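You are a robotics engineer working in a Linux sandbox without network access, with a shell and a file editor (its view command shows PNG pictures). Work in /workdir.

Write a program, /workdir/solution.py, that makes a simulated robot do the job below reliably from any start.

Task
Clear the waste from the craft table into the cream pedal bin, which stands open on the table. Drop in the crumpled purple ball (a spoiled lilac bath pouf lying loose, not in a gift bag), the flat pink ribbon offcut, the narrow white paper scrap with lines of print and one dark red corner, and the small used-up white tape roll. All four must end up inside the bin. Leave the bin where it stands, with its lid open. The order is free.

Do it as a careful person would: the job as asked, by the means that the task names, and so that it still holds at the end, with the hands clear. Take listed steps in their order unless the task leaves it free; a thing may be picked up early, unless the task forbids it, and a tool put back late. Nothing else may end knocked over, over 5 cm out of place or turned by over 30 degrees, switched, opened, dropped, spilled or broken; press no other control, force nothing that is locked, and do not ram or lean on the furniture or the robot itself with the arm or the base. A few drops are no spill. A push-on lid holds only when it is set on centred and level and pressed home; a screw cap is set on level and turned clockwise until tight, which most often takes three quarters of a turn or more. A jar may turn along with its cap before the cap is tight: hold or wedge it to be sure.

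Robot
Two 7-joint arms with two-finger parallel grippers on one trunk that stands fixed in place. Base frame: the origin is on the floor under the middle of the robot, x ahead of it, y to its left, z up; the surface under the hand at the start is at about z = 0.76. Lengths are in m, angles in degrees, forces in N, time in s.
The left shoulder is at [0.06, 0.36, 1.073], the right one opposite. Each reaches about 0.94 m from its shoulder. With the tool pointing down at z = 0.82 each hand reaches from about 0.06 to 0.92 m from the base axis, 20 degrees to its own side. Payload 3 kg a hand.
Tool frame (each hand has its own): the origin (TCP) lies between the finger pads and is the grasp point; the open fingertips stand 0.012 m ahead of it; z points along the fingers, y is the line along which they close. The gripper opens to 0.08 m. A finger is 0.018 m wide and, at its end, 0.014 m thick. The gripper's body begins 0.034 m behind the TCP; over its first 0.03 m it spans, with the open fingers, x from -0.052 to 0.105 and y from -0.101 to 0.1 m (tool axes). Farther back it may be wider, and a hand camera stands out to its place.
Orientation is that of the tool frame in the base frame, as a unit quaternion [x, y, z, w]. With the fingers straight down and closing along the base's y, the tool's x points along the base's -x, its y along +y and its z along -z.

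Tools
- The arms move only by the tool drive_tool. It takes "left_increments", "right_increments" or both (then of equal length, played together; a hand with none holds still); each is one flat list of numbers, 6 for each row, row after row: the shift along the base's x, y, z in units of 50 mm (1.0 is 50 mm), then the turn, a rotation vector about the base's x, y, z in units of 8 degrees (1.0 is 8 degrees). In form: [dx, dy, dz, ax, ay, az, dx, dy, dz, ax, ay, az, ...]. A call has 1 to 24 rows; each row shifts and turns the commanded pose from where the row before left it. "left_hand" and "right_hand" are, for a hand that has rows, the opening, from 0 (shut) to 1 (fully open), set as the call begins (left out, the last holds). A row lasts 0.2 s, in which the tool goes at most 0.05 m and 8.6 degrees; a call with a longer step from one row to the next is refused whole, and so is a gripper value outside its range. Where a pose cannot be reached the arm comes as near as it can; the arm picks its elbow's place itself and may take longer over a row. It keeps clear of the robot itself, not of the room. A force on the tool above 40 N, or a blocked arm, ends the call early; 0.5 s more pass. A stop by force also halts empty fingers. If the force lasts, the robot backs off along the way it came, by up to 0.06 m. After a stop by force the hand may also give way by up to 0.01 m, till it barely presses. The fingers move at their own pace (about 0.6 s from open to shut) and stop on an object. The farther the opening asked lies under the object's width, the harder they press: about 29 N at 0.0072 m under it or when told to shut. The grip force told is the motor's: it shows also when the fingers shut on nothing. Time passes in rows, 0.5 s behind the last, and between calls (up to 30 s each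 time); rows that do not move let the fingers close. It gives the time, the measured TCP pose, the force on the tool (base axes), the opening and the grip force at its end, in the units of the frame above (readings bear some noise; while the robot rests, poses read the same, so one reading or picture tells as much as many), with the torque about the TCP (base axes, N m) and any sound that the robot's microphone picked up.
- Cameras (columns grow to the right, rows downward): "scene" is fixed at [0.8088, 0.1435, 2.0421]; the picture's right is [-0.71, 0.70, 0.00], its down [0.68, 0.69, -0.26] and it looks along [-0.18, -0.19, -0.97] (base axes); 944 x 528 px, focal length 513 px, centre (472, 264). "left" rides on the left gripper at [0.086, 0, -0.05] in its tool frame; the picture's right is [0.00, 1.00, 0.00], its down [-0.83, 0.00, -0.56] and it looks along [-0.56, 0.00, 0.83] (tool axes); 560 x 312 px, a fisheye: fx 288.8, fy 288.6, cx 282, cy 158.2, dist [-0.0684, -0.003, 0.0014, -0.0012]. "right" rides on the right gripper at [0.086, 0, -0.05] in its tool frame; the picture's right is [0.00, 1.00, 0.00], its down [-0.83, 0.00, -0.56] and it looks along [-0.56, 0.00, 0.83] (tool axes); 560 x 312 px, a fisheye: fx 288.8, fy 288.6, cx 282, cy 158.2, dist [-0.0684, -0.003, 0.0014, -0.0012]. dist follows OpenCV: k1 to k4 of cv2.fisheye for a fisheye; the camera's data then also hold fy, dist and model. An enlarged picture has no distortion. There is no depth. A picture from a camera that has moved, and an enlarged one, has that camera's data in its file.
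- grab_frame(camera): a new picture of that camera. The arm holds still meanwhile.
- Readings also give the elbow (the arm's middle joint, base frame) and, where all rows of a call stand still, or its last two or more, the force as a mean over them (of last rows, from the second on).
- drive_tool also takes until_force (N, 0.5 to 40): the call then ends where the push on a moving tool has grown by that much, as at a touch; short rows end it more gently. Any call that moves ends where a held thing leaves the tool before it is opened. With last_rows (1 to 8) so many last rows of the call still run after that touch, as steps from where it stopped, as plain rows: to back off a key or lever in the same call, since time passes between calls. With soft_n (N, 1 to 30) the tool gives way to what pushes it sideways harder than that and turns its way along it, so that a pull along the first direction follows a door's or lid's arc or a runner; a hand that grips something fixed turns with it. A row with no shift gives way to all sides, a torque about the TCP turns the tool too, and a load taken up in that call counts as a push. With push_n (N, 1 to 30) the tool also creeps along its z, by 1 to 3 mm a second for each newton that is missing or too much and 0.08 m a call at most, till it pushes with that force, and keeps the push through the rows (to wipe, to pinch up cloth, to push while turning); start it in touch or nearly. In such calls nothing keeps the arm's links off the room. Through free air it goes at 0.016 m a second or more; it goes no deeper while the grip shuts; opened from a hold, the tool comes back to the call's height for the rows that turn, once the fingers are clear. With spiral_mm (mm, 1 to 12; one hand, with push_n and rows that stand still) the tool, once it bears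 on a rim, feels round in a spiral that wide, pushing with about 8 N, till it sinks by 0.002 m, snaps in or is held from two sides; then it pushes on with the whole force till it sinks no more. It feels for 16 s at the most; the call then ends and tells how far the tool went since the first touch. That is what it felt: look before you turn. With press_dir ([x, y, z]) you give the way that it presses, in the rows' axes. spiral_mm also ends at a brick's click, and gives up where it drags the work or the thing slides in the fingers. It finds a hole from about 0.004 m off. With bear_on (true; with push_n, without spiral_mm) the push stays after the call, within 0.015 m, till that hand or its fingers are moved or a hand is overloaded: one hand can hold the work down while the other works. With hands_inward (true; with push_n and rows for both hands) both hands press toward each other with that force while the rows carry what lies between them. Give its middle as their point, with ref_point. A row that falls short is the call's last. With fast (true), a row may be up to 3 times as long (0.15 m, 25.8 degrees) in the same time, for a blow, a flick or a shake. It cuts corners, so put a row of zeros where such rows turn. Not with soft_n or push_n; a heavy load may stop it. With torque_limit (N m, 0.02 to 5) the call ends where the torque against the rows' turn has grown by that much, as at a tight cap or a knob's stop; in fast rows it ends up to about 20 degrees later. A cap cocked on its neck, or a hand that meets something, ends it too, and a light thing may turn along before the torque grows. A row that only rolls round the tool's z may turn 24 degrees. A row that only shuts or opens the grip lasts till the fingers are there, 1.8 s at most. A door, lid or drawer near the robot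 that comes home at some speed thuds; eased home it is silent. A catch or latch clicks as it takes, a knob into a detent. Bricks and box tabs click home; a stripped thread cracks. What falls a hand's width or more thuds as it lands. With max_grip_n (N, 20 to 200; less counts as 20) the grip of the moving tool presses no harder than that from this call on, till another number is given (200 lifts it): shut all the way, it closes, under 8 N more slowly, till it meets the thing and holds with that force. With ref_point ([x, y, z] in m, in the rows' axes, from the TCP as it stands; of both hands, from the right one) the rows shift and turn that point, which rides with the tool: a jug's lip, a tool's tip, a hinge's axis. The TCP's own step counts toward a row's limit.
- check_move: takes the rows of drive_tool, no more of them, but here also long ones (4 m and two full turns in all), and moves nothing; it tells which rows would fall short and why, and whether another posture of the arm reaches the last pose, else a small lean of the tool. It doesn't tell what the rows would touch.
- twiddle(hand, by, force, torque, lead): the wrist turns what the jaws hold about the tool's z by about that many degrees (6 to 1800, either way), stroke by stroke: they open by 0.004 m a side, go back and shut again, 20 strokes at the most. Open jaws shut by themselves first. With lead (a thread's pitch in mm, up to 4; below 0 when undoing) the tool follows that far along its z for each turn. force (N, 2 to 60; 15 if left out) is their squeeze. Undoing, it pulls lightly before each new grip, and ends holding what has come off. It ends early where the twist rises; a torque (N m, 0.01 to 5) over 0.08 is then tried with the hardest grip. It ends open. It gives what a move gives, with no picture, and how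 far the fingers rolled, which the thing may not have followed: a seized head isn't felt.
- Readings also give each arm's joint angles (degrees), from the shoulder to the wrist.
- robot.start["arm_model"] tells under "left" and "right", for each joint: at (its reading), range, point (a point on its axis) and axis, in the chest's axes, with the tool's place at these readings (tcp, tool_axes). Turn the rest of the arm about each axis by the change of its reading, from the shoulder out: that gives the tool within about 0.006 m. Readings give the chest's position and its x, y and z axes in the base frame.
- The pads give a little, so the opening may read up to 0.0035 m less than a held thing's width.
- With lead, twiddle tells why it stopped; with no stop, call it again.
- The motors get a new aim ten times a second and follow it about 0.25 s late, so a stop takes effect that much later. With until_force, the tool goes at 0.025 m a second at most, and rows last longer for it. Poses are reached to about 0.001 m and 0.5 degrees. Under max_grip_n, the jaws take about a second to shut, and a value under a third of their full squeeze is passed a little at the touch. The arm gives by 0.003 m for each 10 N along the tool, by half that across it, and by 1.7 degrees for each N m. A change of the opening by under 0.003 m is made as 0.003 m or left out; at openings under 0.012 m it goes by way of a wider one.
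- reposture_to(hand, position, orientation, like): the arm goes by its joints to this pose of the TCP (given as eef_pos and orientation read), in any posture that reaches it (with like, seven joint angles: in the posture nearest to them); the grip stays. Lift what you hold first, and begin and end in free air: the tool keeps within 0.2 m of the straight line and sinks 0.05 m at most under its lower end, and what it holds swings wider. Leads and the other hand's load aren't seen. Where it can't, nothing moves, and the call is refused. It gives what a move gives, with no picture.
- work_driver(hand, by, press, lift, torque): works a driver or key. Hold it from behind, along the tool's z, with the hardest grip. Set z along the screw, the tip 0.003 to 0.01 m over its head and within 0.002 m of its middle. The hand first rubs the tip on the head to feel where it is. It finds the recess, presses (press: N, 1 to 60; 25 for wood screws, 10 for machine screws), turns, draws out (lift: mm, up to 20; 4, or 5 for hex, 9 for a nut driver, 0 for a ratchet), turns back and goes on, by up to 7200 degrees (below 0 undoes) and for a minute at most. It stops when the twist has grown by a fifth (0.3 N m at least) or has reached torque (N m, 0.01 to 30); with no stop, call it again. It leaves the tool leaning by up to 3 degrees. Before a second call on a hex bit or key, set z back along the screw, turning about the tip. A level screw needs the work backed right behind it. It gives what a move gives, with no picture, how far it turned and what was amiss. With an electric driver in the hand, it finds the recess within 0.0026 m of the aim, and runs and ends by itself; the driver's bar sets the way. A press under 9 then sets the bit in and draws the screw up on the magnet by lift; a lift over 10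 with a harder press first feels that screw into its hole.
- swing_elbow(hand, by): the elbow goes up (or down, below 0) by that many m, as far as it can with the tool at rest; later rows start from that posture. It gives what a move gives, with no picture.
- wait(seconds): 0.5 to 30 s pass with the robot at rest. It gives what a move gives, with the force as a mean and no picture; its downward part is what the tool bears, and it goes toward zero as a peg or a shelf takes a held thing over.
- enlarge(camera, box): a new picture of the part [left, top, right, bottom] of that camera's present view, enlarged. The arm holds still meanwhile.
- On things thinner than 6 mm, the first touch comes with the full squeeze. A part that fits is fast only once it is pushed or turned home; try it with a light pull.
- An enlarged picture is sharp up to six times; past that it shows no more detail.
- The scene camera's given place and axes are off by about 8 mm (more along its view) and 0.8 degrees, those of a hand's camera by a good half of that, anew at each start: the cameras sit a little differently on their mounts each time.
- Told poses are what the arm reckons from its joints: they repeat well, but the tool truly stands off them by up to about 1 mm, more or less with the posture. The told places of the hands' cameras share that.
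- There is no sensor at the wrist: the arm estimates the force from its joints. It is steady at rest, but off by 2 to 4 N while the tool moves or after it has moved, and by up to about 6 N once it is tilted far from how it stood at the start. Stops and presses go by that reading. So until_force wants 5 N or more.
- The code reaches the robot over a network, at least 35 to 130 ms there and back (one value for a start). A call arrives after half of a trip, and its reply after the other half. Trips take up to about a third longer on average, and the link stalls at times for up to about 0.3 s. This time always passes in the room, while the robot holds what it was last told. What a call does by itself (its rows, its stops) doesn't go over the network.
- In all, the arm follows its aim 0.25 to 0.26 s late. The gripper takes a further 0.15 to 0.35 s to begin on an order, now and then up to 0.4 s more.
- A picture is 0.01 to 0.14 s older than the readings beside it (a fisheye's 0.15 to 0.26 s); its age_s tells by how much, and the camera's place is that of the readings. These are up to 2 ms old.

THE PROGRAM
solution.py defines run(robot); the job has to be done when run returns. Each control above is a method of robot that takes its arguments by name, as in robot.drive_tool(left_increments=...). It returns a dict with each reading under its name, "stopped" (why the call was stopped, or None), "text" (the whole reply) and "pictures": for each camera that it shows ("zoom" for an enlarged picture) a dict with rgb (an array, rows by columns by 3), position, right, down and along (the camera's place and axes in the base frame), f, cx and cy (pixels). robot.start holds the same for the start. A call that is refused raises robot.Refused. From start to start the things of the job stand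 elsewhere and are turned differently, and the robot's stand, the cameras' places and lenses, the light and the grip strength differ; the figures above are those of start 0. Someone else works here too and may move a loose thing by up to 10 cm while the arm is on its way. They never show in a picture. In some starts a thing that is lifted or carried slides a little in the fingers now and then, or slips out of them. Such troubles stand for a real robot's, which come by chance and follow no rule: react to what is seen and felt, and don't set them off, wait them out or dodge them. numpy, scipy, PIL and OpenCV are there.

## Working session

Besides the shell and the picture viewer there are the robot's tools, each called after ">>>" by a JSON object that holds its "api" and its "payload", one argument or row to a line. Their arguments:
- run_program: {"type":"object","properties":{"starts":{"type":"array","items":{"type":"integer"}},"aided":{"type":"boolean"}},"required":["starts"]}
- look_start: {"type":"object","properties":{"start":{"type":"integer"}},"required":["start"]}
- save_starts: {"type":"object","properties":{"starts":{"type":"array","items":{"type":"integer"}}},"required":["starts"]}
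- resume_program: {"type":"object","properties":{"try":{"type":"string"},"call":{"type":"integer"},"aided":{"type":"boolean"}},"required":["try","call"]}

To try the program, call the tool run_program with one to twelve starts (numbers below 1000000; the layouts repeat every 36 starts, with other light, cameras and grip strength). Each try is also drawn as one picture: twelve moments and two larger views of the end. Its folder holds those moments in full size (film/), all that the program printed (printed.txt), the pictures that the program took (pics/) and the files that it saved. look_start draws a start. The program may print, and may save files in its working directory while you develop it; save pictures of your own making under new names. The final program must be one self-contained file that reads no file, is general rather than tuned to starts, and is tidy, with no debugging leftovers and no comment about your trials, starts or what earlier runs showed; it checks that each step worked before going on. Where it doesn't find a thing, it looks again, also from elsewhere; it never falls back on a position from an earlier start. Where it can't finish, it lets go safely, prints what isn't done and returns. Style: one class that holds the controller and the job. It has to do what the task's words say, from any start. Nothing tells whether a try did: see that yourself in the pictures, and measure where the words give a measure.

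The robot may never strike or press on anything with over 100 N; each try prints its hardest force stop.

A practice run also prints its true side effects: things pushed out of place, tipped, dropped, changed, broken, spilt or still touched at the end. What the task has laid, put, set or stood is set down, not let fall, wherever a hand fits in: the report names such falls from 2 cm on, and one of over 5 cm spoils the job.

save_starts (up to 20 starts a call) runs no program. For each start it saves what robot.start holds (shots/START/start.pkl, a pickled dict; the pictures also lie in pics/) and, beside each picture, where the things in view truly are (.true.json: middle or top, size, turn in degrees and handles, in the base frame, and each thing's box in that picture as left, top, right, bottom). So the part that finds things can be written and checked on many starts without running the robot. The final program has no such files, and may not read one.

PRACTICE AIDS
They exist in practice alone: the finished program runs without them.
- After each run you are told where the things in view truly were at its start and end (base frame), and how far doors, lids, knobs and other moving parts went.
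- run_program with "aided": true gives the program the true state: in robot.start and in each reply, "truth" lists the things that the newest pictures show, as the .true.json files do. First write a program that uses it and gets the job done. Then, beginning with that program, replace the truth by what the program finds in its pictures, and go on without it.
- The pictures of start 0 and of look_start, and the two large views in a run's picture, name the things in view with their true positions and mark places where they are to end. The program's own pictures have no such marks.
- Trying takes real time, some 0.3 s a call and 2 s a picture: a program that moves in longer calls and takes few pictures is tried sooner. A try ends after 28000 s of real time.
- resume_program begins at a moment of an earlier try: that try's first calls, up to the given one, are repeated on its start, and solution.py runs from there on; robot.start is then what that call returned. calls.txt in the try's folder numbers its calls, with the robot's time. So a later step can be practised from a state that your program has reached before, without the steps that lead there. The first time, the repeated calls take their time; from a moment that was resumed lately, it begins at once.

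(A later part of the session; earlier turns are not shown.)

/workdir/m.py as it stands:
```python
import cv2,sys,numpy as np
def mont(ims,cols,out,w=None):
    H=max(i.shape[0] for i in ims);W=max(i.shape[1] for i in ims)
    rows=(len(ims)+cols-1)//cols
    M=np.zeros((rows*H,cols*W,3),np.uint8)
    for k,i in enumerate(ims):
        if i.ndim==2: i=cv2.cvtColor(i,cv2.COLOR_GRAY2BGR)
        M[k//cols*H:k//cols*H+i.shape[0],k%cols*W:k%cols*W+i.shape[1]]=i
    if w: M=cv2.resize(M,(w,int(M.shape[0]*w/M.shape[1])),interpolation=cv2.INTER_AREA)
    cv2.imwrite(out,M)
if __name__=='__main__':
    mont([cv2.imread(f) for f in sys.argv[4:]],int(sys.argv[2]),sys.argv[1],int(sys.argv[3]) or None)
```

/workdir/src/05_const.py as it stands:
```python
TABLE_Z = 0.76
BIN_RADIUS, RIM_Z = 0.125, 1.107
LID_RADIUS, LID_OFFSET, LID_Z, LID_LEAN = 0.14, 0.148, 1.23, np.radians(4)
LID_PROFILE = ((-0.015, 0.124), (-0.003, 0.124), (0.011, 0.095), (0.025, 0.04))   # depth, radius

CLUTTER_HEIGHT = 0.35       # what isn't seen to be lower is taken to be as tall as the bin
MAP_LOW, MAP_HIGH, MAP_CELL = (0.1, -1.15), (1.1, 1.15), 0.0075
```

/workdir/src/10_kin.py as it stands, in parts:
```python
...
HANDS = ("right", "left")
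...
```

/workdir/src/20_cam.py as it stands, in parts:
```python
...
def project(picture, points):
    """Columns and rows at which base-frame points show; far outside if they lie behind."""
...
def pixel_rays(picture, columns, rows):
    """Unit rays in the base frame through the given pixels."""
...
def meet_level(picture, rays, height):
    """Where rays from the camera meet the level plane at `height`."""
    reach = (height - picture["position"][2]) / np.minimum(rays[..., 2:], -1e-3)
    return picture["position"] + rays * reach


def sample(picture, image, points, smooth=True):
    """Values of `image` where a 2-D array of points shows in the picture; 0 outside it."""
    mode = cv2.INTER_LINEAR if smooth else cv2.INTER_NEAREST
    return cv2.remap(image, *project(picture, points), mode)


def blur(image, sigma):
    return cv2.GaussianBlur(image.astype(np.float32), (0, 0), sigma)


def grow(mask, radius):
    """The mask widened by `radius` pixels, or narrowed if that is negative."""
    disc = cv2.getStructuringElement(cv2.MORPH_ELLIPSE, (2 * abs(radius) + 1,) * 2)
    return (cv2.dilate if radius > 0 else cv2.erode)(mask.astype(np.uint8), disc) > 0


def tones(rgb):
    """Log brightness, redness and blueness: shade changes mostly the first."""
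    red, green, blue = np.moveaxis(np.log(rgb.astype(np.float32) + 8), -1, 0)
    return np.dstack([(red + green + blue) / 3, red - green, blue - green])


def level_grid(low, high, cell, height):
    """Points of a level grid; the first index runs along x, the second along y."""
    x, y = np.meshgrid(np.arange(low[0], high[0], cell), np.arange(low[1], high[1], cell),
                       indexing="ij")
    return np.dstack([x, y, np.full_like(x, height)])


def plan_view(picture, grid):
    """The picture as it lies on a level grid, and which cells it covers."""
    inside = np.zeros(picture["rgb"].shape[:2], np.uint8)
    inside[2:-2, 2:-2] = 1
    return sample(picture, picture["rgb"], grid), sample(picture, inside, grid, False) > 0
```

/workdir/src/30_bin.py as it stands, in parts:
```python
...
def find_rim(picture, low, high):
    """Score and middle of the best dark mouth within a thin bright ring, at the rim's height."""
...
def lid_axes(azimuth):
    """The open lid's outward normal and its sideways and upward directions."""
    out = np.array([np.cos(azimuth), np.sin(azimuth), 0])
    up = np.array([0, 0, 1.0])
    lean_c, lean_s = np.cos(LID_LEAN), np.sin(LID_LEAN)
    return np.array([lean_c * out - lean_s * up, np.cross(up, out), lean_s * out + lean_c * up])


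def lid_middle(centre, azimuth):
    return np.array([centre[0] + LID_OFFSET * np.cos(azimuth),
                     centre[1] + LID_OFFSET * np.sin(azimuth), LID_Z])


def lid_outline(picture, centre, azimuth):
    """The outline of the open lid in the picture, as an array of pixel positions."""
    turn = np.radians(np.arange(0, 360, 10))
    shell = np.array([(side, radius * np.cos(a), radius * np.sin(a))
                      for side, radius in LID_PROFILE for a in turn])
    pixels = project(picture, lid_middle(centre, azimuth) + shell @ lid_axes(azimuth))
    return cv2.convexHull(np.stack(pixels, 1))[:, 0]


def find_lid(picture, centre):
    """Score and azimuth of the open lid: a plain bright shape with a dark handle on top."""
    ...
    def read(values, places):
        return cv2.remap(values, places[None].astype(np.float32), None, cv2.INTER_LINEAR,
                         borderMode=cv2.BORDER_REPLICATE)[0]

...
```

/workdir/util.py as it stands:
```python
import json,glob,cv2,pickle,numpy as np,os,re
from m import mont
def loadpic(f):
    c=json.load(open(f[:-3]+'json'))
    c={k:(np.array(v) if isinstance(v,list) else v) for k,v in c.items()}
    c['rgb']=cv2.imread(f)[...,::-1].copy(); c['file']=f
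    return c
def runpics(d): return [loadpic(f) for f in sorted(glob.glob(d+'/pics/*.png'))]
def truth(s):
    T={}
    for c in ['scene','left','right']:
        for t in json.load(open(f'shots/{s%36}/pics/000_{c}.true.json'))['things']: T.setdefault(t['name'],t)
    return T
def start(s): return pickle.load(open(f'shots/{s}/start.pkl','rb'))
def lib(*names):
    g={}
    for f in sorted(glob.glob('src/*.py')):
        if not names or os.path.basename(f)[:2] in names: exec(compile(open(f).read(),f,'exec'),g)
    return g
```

View /workdir/v/a.png

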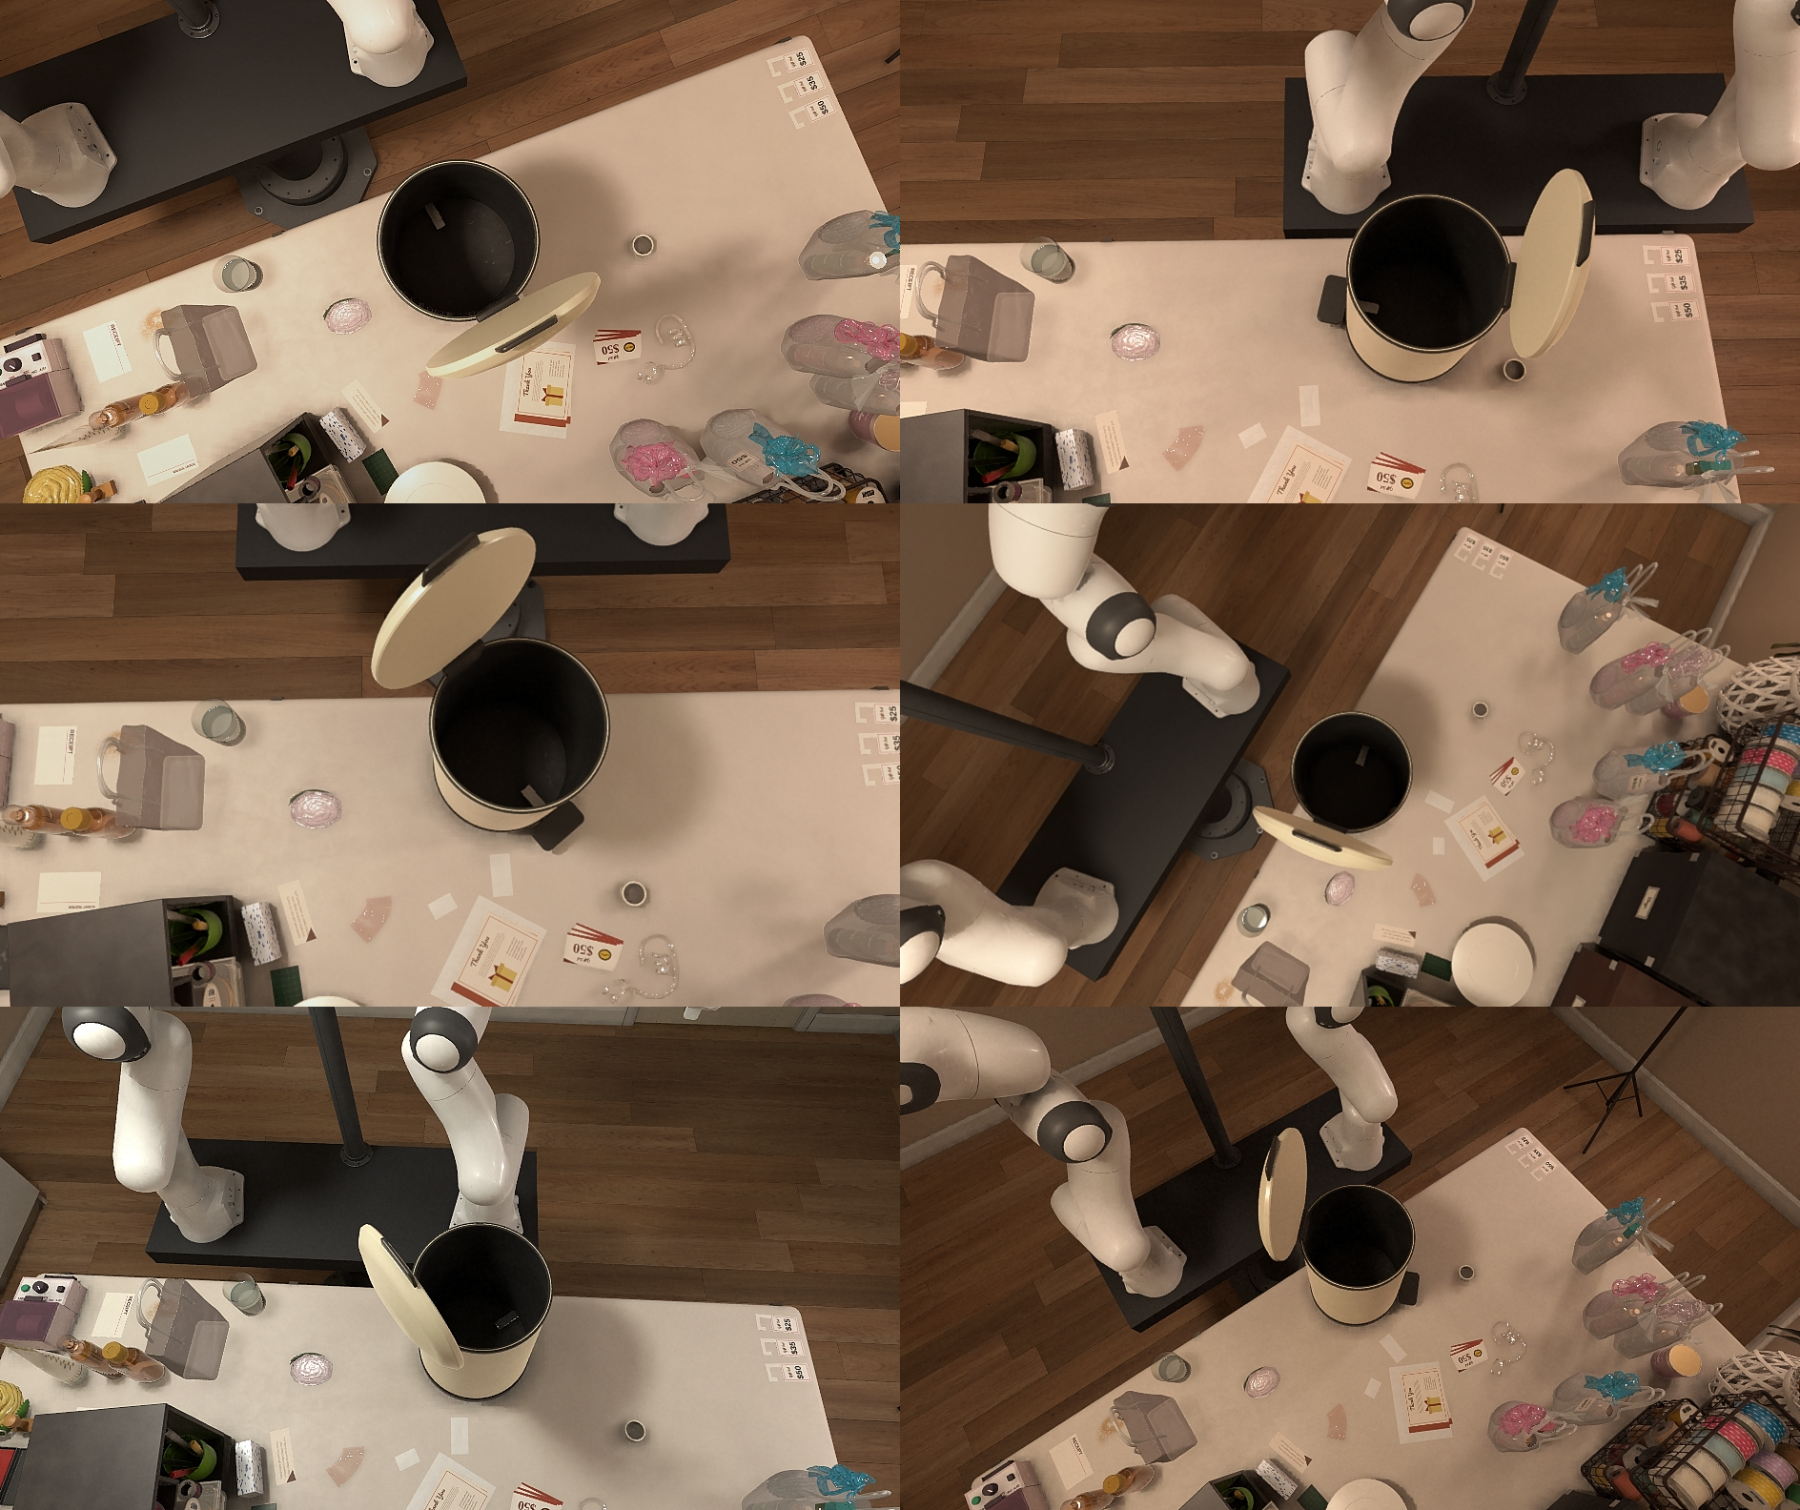

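View /workdir/v/b.png

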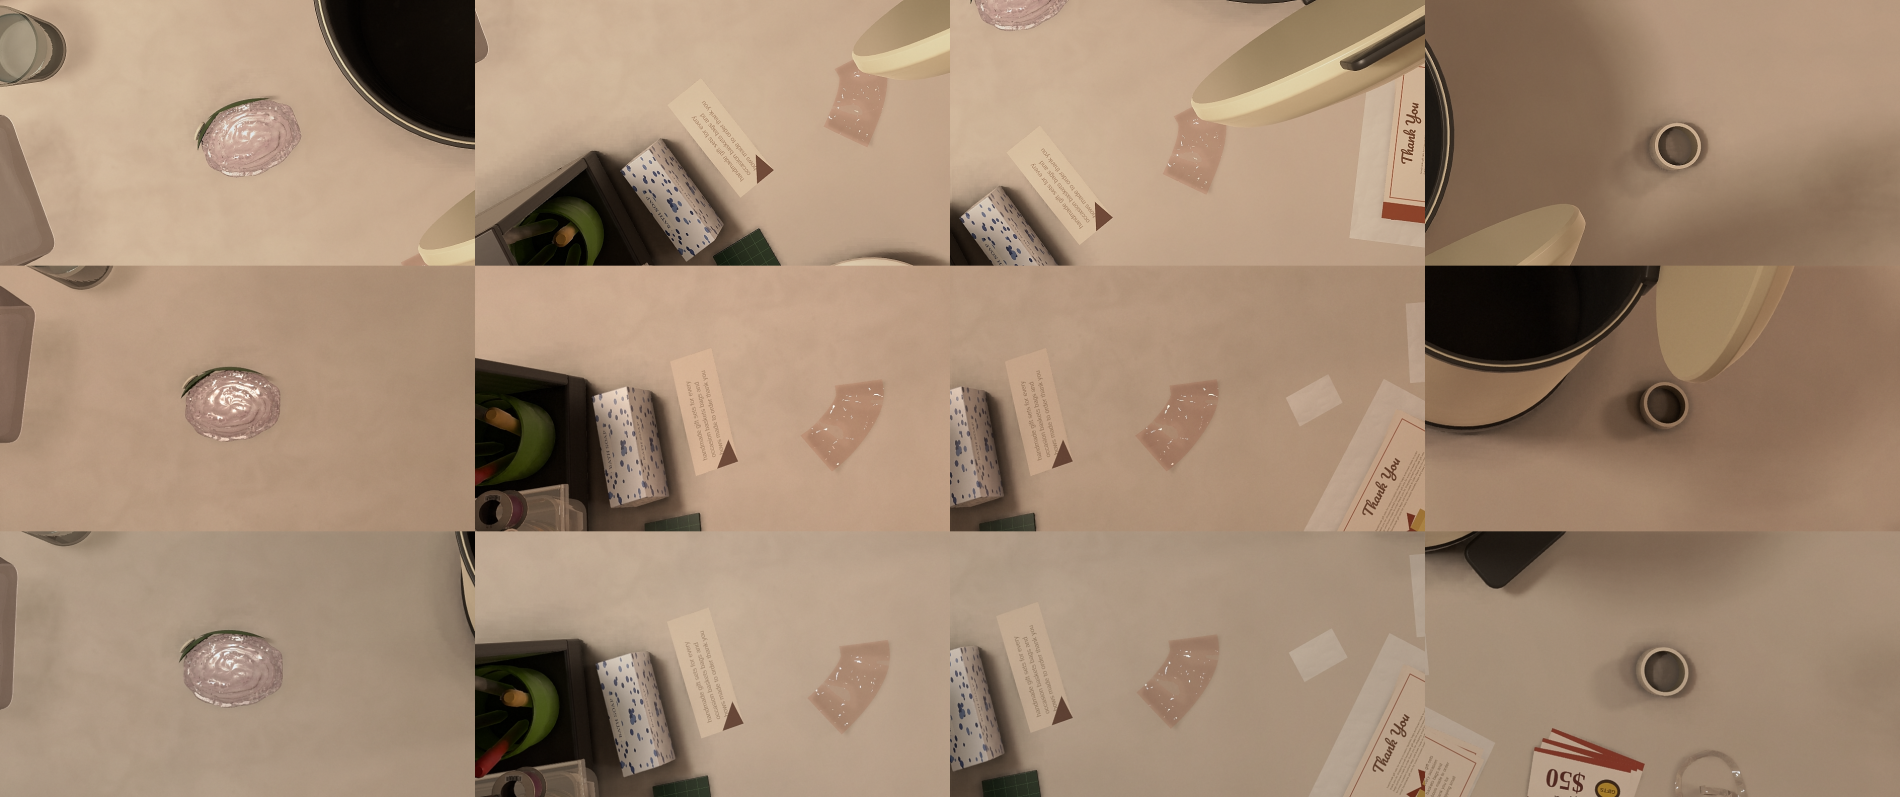

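```bash
cd /workdir && python3 - <<'E'
from util import *
globals().update(lib())
ims=[]
for s in [27,1,18]:
    P=runpics(f'runs/008_start{s}')
    ims+=[p['rgb'][...,::-1] for p in P[8:] if 'zoom' not in p['file']]
mont(ims,3,'v/a.png',1680)
P=runpics('runs/006_start3')
print([ (p['file'][-14:],p['rgb'].shape[:2]) for p in P])
print({k:v for k,v in P[5].items() if k!='rgb'})
E
```

```text
[('s/000_left.png', (312, 560)), ('/000_right.png', (312, 560)), ('/000_scene.png', (528, 944)), ('/007_right.png', (312, 560)), ('/011_right.png', (312, 560)), ('/013_right.png', (312, 560)), ('/015_right.png', (312, 560)), ('s/016_zoom.png', (528, 944)), ('/018_right.png', (312, 560)), ('/021_right.png', (312, 560)), ('/023_right.png', (312, 560)), ('/026_right.png', (312, 560)), ('/028_right.png', (312, 560)), ('/030_right.png', (312, 560)), ('s/033_zoom.png', (528, 944))]
{'position': array([ 0.7005, -0.2568,  0.8284]), 'right': array([ 0.9512,  0.3085, -0.0025]), 'down': array([ 0.2153, -0.6582,  0.7214]), 'along': array([ 0.2209, -0.6867, -0.6925]), 'f': 288.8, 'cx': 282.0, 'cy': 158.2, 'fy': 288.6, 'dist': array([-0.0684, -0.003 ,  0.0014, -0.0012]), 'model': 'fisheye', 'age_s': 0.21, 'file': 'runs/006_start3/pics/013_right.png'}
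```

View /workdir/v/a.png

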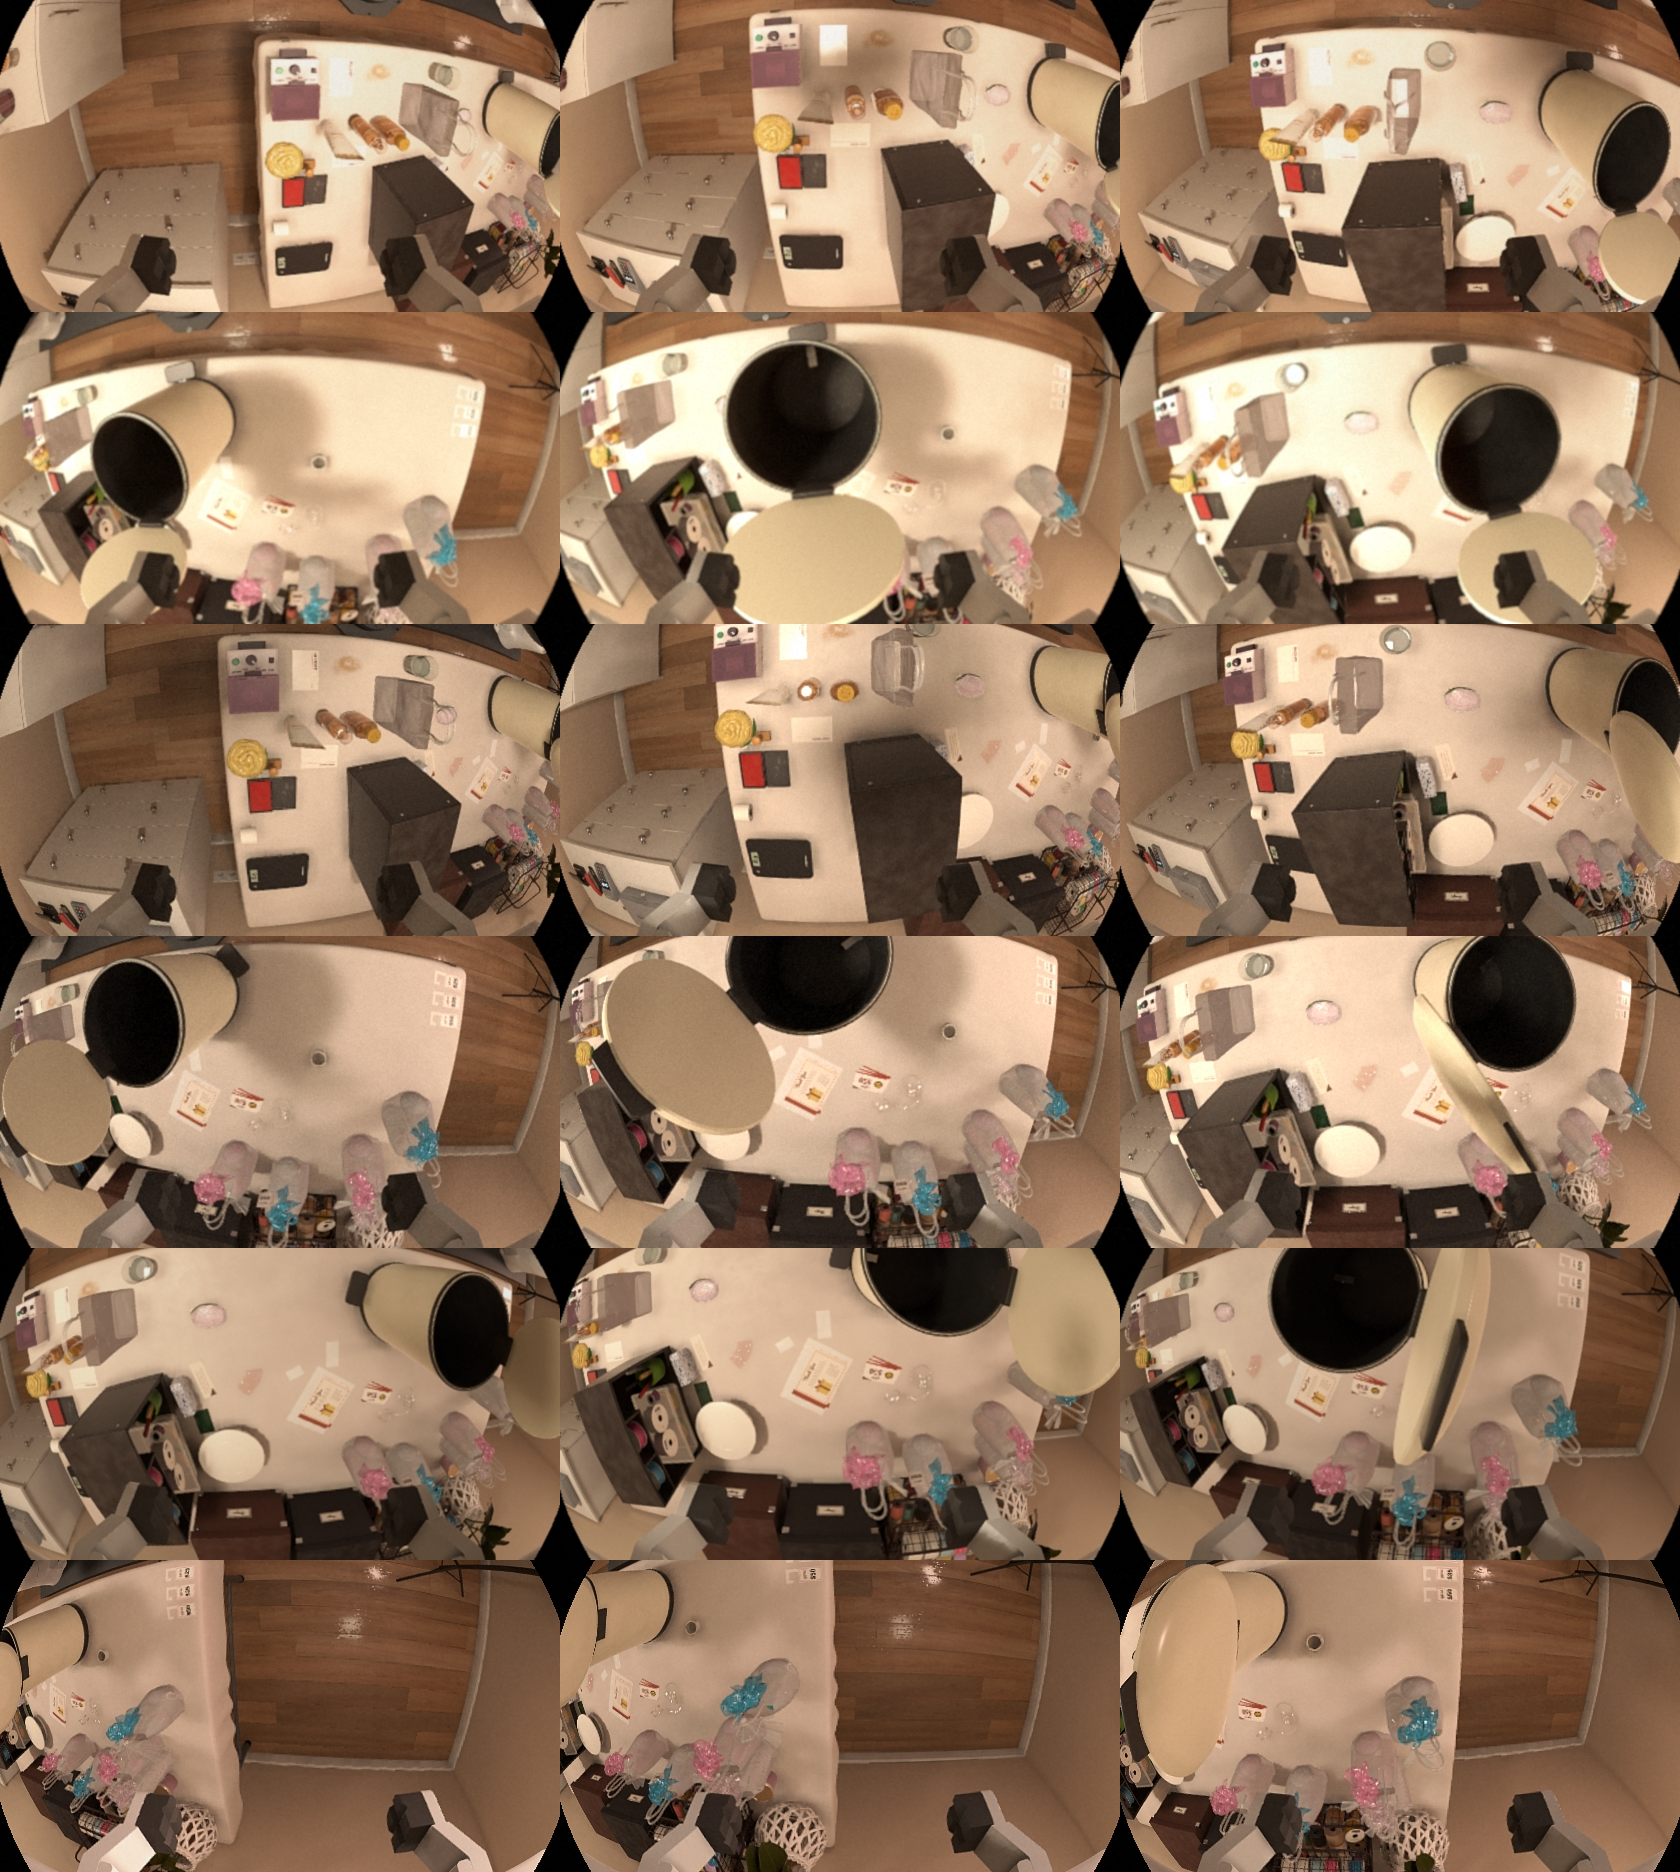

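```bash
cd /workdir && python3 - <<'E'
from util import *
globals().update(lib())
for s in range(0,40,5):
    S=start(s)
    for h in HANDS:
        p=S['pictures'][h]; R=Rotation.from_quat(S[h+'_orientation']).as_matrix()
        print(s,h,np.round((np.array(p['position'])-S[h+'_eef_pos'])@R,4),np.round(np.array(p['along'])@R,3),p['f'],p['cx'],p['cy'],p['rgb'].shape)
ims=[]
for s in [27,18,14,31,1,8]:
    P=runpics(f'runs/008_start{s}')
    for h in HANDS:
        Q=[p for p in P if h in p['file']]
        m=np.max([p['rgb'] for p in Q],0)
        ims.append(cv2.resize(m[200:,60:500,::-1],None,fx=2,fy=2))
mont(ims,2,'v/a.png')
E
```

```text
0 right [ 0.0865 -0.0004 -0.0502] [-0.563  0.003  0.826] 288.8 282.0 158.2 (312, 560, 3)
0 left [ 0.0869 -0.0003 -0.0502] [-0.562  0.002  0.827] 288.8 282.0 158.2 (312, 560, 3)
5 right [ 0.0868  0.0004 -0.0504] [-0.564 -0.001  0.826] 288.8 282.0 158.2 (312, 560, 3)
5 left [ 0.0866  0.0004 -0.05  ] [-0.564 -0.001  0.826] 288.8 282.0 158.2 (312, 560, 3)
10 right [ 0.0861 -0.0001 -0.0503] [-0.562 -0.002  0.827] 288.8 282.0 158.2 (312, 560, 3)
10 left [ 0.0862 -0.0003 -0.0501] [-0.562 -0.002  0.827] 288.8 282.0 158.2 (312, 560, 3)
15 right [ 0.0857  0.0003 -0.0506] [-0.562 -0.     0.828] 288.8 282.0 158.2 (312, 560, 3)
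15 left [ 0.0857  0.0003 -0.05  ] [-0.562  0.     0.827] 288.8 282.0 158.2 (312, 560, 3)
20 right [ 0.086  -0.0001 -0.0504] [-0.562 -0.001  0.827] 288.8 282.0 158.2 (312, 560, 3)
20 left [ 0.0855 -0.0003 -0.0502] [-0.562 -0.     0.827] 288.8 282.0 158.2 (312, 560, 3)
25 right [ 0.0858  0.0003 -0.0503] [-0.563 -0.     0.826] 288.8 282.0 158.2 (312, 560, 3)
25 left [ 0.0854  0.0001 -0.05  ] [-0.563 -0.001  0.827] 288.8 282.0 158.2 (312, 560, 3)
30 right [ 0.0867  0.0004 -0.0502] [-0.562 -0.     0.827] 288.8 282.0 158.2 (312, 560, 3)
30 left [ 0.0868 -0.0002 -0.0499] [-0.562 -0.     0.827] 288.8 282.0 158.2 (312, 560, 3)
35 right [ 0.0864  0.0002 -0.0502] [-0.563  0.     0.827] 288.8 282.0 158.2 (312, 560, 3)
35 left [ 0.0867  0.0002 -0.0503] [-0.562  0.     0.827] 288.8 282.0 158.2 (312, 560, 3)
```

View /workdir/v/a.png

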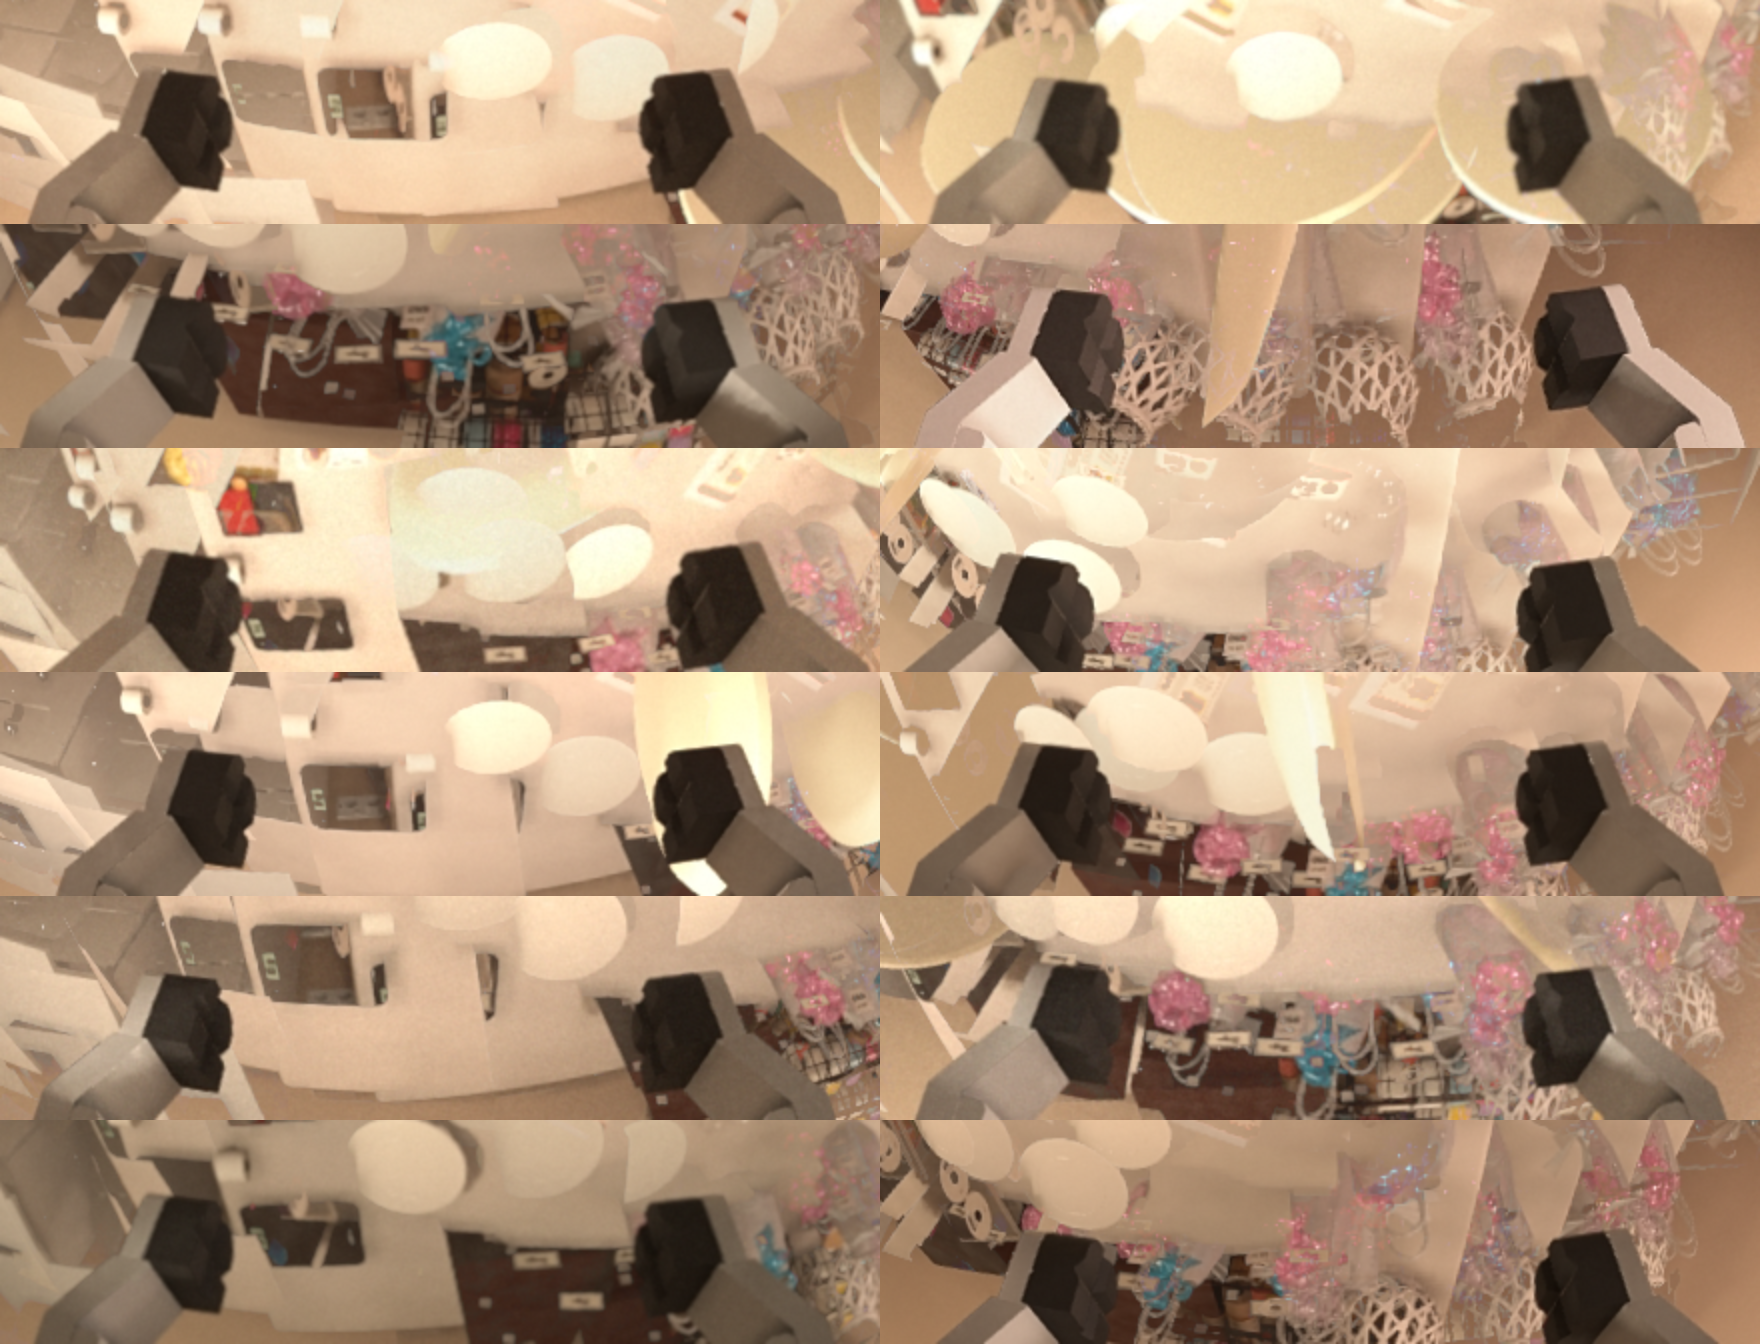

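```bash
cd /workdir && cat > src/40_table.py <<'E'

# -------------------------------------------------------------------- table
def smooth_regions(picture, hidden):
    """Labels of the picture's regions that hold no sharp edge."""
    image = tones(picture["rgb"])
    fine, coarse = blur(image, 1.3), blur(image, 4.0)
    slopes = [cv2.Sobel(part, -1, dx, 1 - dx) / 8
              for part in (fine, fine - coarse) for dx in (0, 1)]
    edge = np.minimum(np.hypot(*slopes[:2]), 1.5 * np.hypot(*slopes[2:]))
    bright = fine[..., 0] > np.percentile(fine[..., 0], 60)
    grain = np.median(edge[bright], axis=0)
    limit = np.maximum(3.5 * grain, [0.008, 0.004, 0.004])
    smooth = grow((edge < limit).all(2) & (picture["rgb"].min(2) < 250) & ~hidden, -2)
    return cv2.connectedComponents(smooth.astype(np.uint8), connectivity=4)[1]


def bare_table(picture, hidden, expected):
    """Pixels of bare table: wide smooth regions with the tone of the `expected` pixels."""
    expected = expected & ~hidden
    if expected.mean() < 0.03:
        return np.zeros_like(hidden)
    labels = smooth_regions(picture, hidden)
    image = tones(blur(picture["rgb"], 2.0))
    alike = (np.abs(image - np.median(image[expected], axis=0)) < [0.2, 0.05, 0.05]).all(2)
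    pixel = (picture["position"][2] - TABLE_Z) / picture["f"]
    area = np.bincount(labels[alike], minlength=labels.max() + 1) * pixel ** 2
    return grow((area[labels] > 0.012) & (labels > 0), 4)


def table_points(picture):
    """Where each pixel's ray meets the level of the table."""
    rows, columns = np.indices(picture["rgb"].shape[:2])
    return meet_level(picture, pixel_rays(picture, columns, rows), TABLE_Z)


def column_heights(picture, bare):
    """How tall a thing standing on each cell of the map could be without hiding bare table."""
    heights = np.zeros(MAP.shape[:2], np.float32)
    rising = np.ones(MAP.shape[:2], bool)
    for height in np.arange(0, CLUTTER_HEIGHT, MAP_CELL):
        rising &= sample(picture, bare.astype(np.uint8), MAP + [0, 0, height], False) == 0
        heights[rising] = height + MAP_CELL
    return heights


def clutter_field(heights):
    """Distance from the clutter, on a stack of map grids that starts at the table."""
    levels = np.arange(0, CLUTTER_HEIGHT + 0.15, MAP_CELL)
    solid = heights[..., None] > np.maximum(levels, FLAT)
    return ((ndimage.distance_transform_edt(~solid) - 0.5) * MAP_CELL).astype(np.float32)


def field_values(field, points):
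    cells = (points - MAP[0, 0]) / MAP_CELL
    return ndimage.map_coordinates(field, np.moveaxis(cells, -1, 0)[:field.ndim],
                                   order=1, mode="nearest")


MAP = level_grid(MAP_LOW, MAP_HIGH, MAP_CELL, TABLE_Z)
E
cat >> src/30_bin.py <<'E'


def bin_mask(picture, centre, azimuth):
    """The pixels that the bin and its lid may cover."""
    turn = np.radians(np.arange(0, 360, 10))
    body = np.array([(centre[0] + 0.135 * np.cos(a), centre[1] + 0.135 * np.sin(a), z)
                     for a in turn for z in (TABLE_Z, RIM_Z + 0.01)])
    mask = np.zeros(picture["rgb"].shape[:2], np.uint8)
    for outline in (np.stack(project(picture, body), 1), lid_outline(picture, centre, azimuth, 0.02)):
        cv2.fillConvexPoly(mask, cv2.convexHull(outline.astype(np.int32)), 1)
    return mask > 0


def bin_distance(points, centre, azimuth):
    """Distance of points from the bin's body, its pedal and its open lid."""
    def slab(*excess):
        return (np.sqrt(sum(np.maximum(e, 0) ** 2 for e in excess))
                + np.minimum(np.maximum.reduce(excess), 0))

    x, y, z = points[..., 0] - centre[0], points[..., 1] - centre[1], points[..., 2]
    body = slab(np.hypot(x, y) - BIN_RADIUS, z - RIM_Z)
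    out = x * np.cos(azimuth) + y * np.sin(azimuth)
    across = y * np.cos(azimuth) - x * np.sin(azimuth)
    pedal = slab(np.abs(out + 0.14) - 0.035, np.abs(across) - 0.045, z - TABLE_Z - 0.055)
    local = (points - lid_middle(centre, azimuth)) @ lid_axes(azimuth).T
    lid = slab(np.abs(local[..., 0] - 0.004) - 0.021,
               np.hypot(local[..., 1], local[..., 2]) - LID_RADIUS)
    return np.minimum(np.minimum(body, pedal), lid)
E
python3 - <<'E'
import re
s=open('/workdir/src/30_bin.py').read()
s=s.replace('def lid_outline(picture, centre, azimuth):','def lid_outline(picture, centre, azimuth, margin=0.0):')
s=s.replace('''    shell = np.array([(side, radius * np.cos(a), radius * np.sin(a))
                      for side, radius in LID_PROFILE for a in turn])''','''    depth, radius = np.array(LID_PROFILE).T[..., None]
    depth, radius = depth + np.sign(depth) * margin / 2, radius + margin
    shell = np.dstack([depth + 0 * turn, radius * np.cos(turn), radius * np.sin(turn)]).reshape(-1, 3)''')
open('/workdir/src/30_bin.py','w').write(s)
s=open('/workdir/src/05_const.py').read()
s+='FLAT = 0.02                 # what is no taller than this is in nobody\'s way\n'
open('/workdir/src/05_const.py','w').write(s)
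E
cat > t3.py <<'E'
from util import *
globals().update(lib())
import time
ims=[]
for s in [27,18,14,31,1,8]:
    P=runpics(f'runs/008_start{s}'); sc=P[3]
    _,c=find_rim(sc,(0.2,-0.8),(0.9,0.8)); az=find_lid(sc,c)[1]
    l=tones(sc['rgb'])[...,0]; g=table_points(sc)
    bare=bare_table(sc,bin_mask(sc,c,az),(np.hypot(g[...,0]-c[0],g[...,1]-c[1])<0.6)&(l>np.percentile(l,60)))
    H=np.full(MAP.shape[:2],CLUTTER_HEIGHT,np.float32); t=time.time()
    for p in P[8:]:
        if 'zoom' not in p['file']: continue
        exp=sample(sc,bare.astype(np.uint8),table_points(p),False)>0
        b=bare_table(p,bin_mask(p,c,az),exp)
        H=np.minimum(H,column_heights(p,b))
    print(time.time()-t)
    o=plan_view(sc,MAP)[0][...,::-1].copy(); o[sample(sc,bare.astype(np.uint8),MAP,False)>0,0]=255
    ims.append(cv2.resize(np.hstack([o,cv2.applyColorMap((H/0.36*255).astype(np.uint8),cv2.COLORMAP_JET)]),None,fx=1.5,fy=1.5))
mont(ims,2,'v/a.png')
E
python3 t3.py
```

```text
1.4243505001068115
1.3873109817504883
1.4978437423706055
1.341076374053955
1.3554046154022217
1.4624004364013672
```

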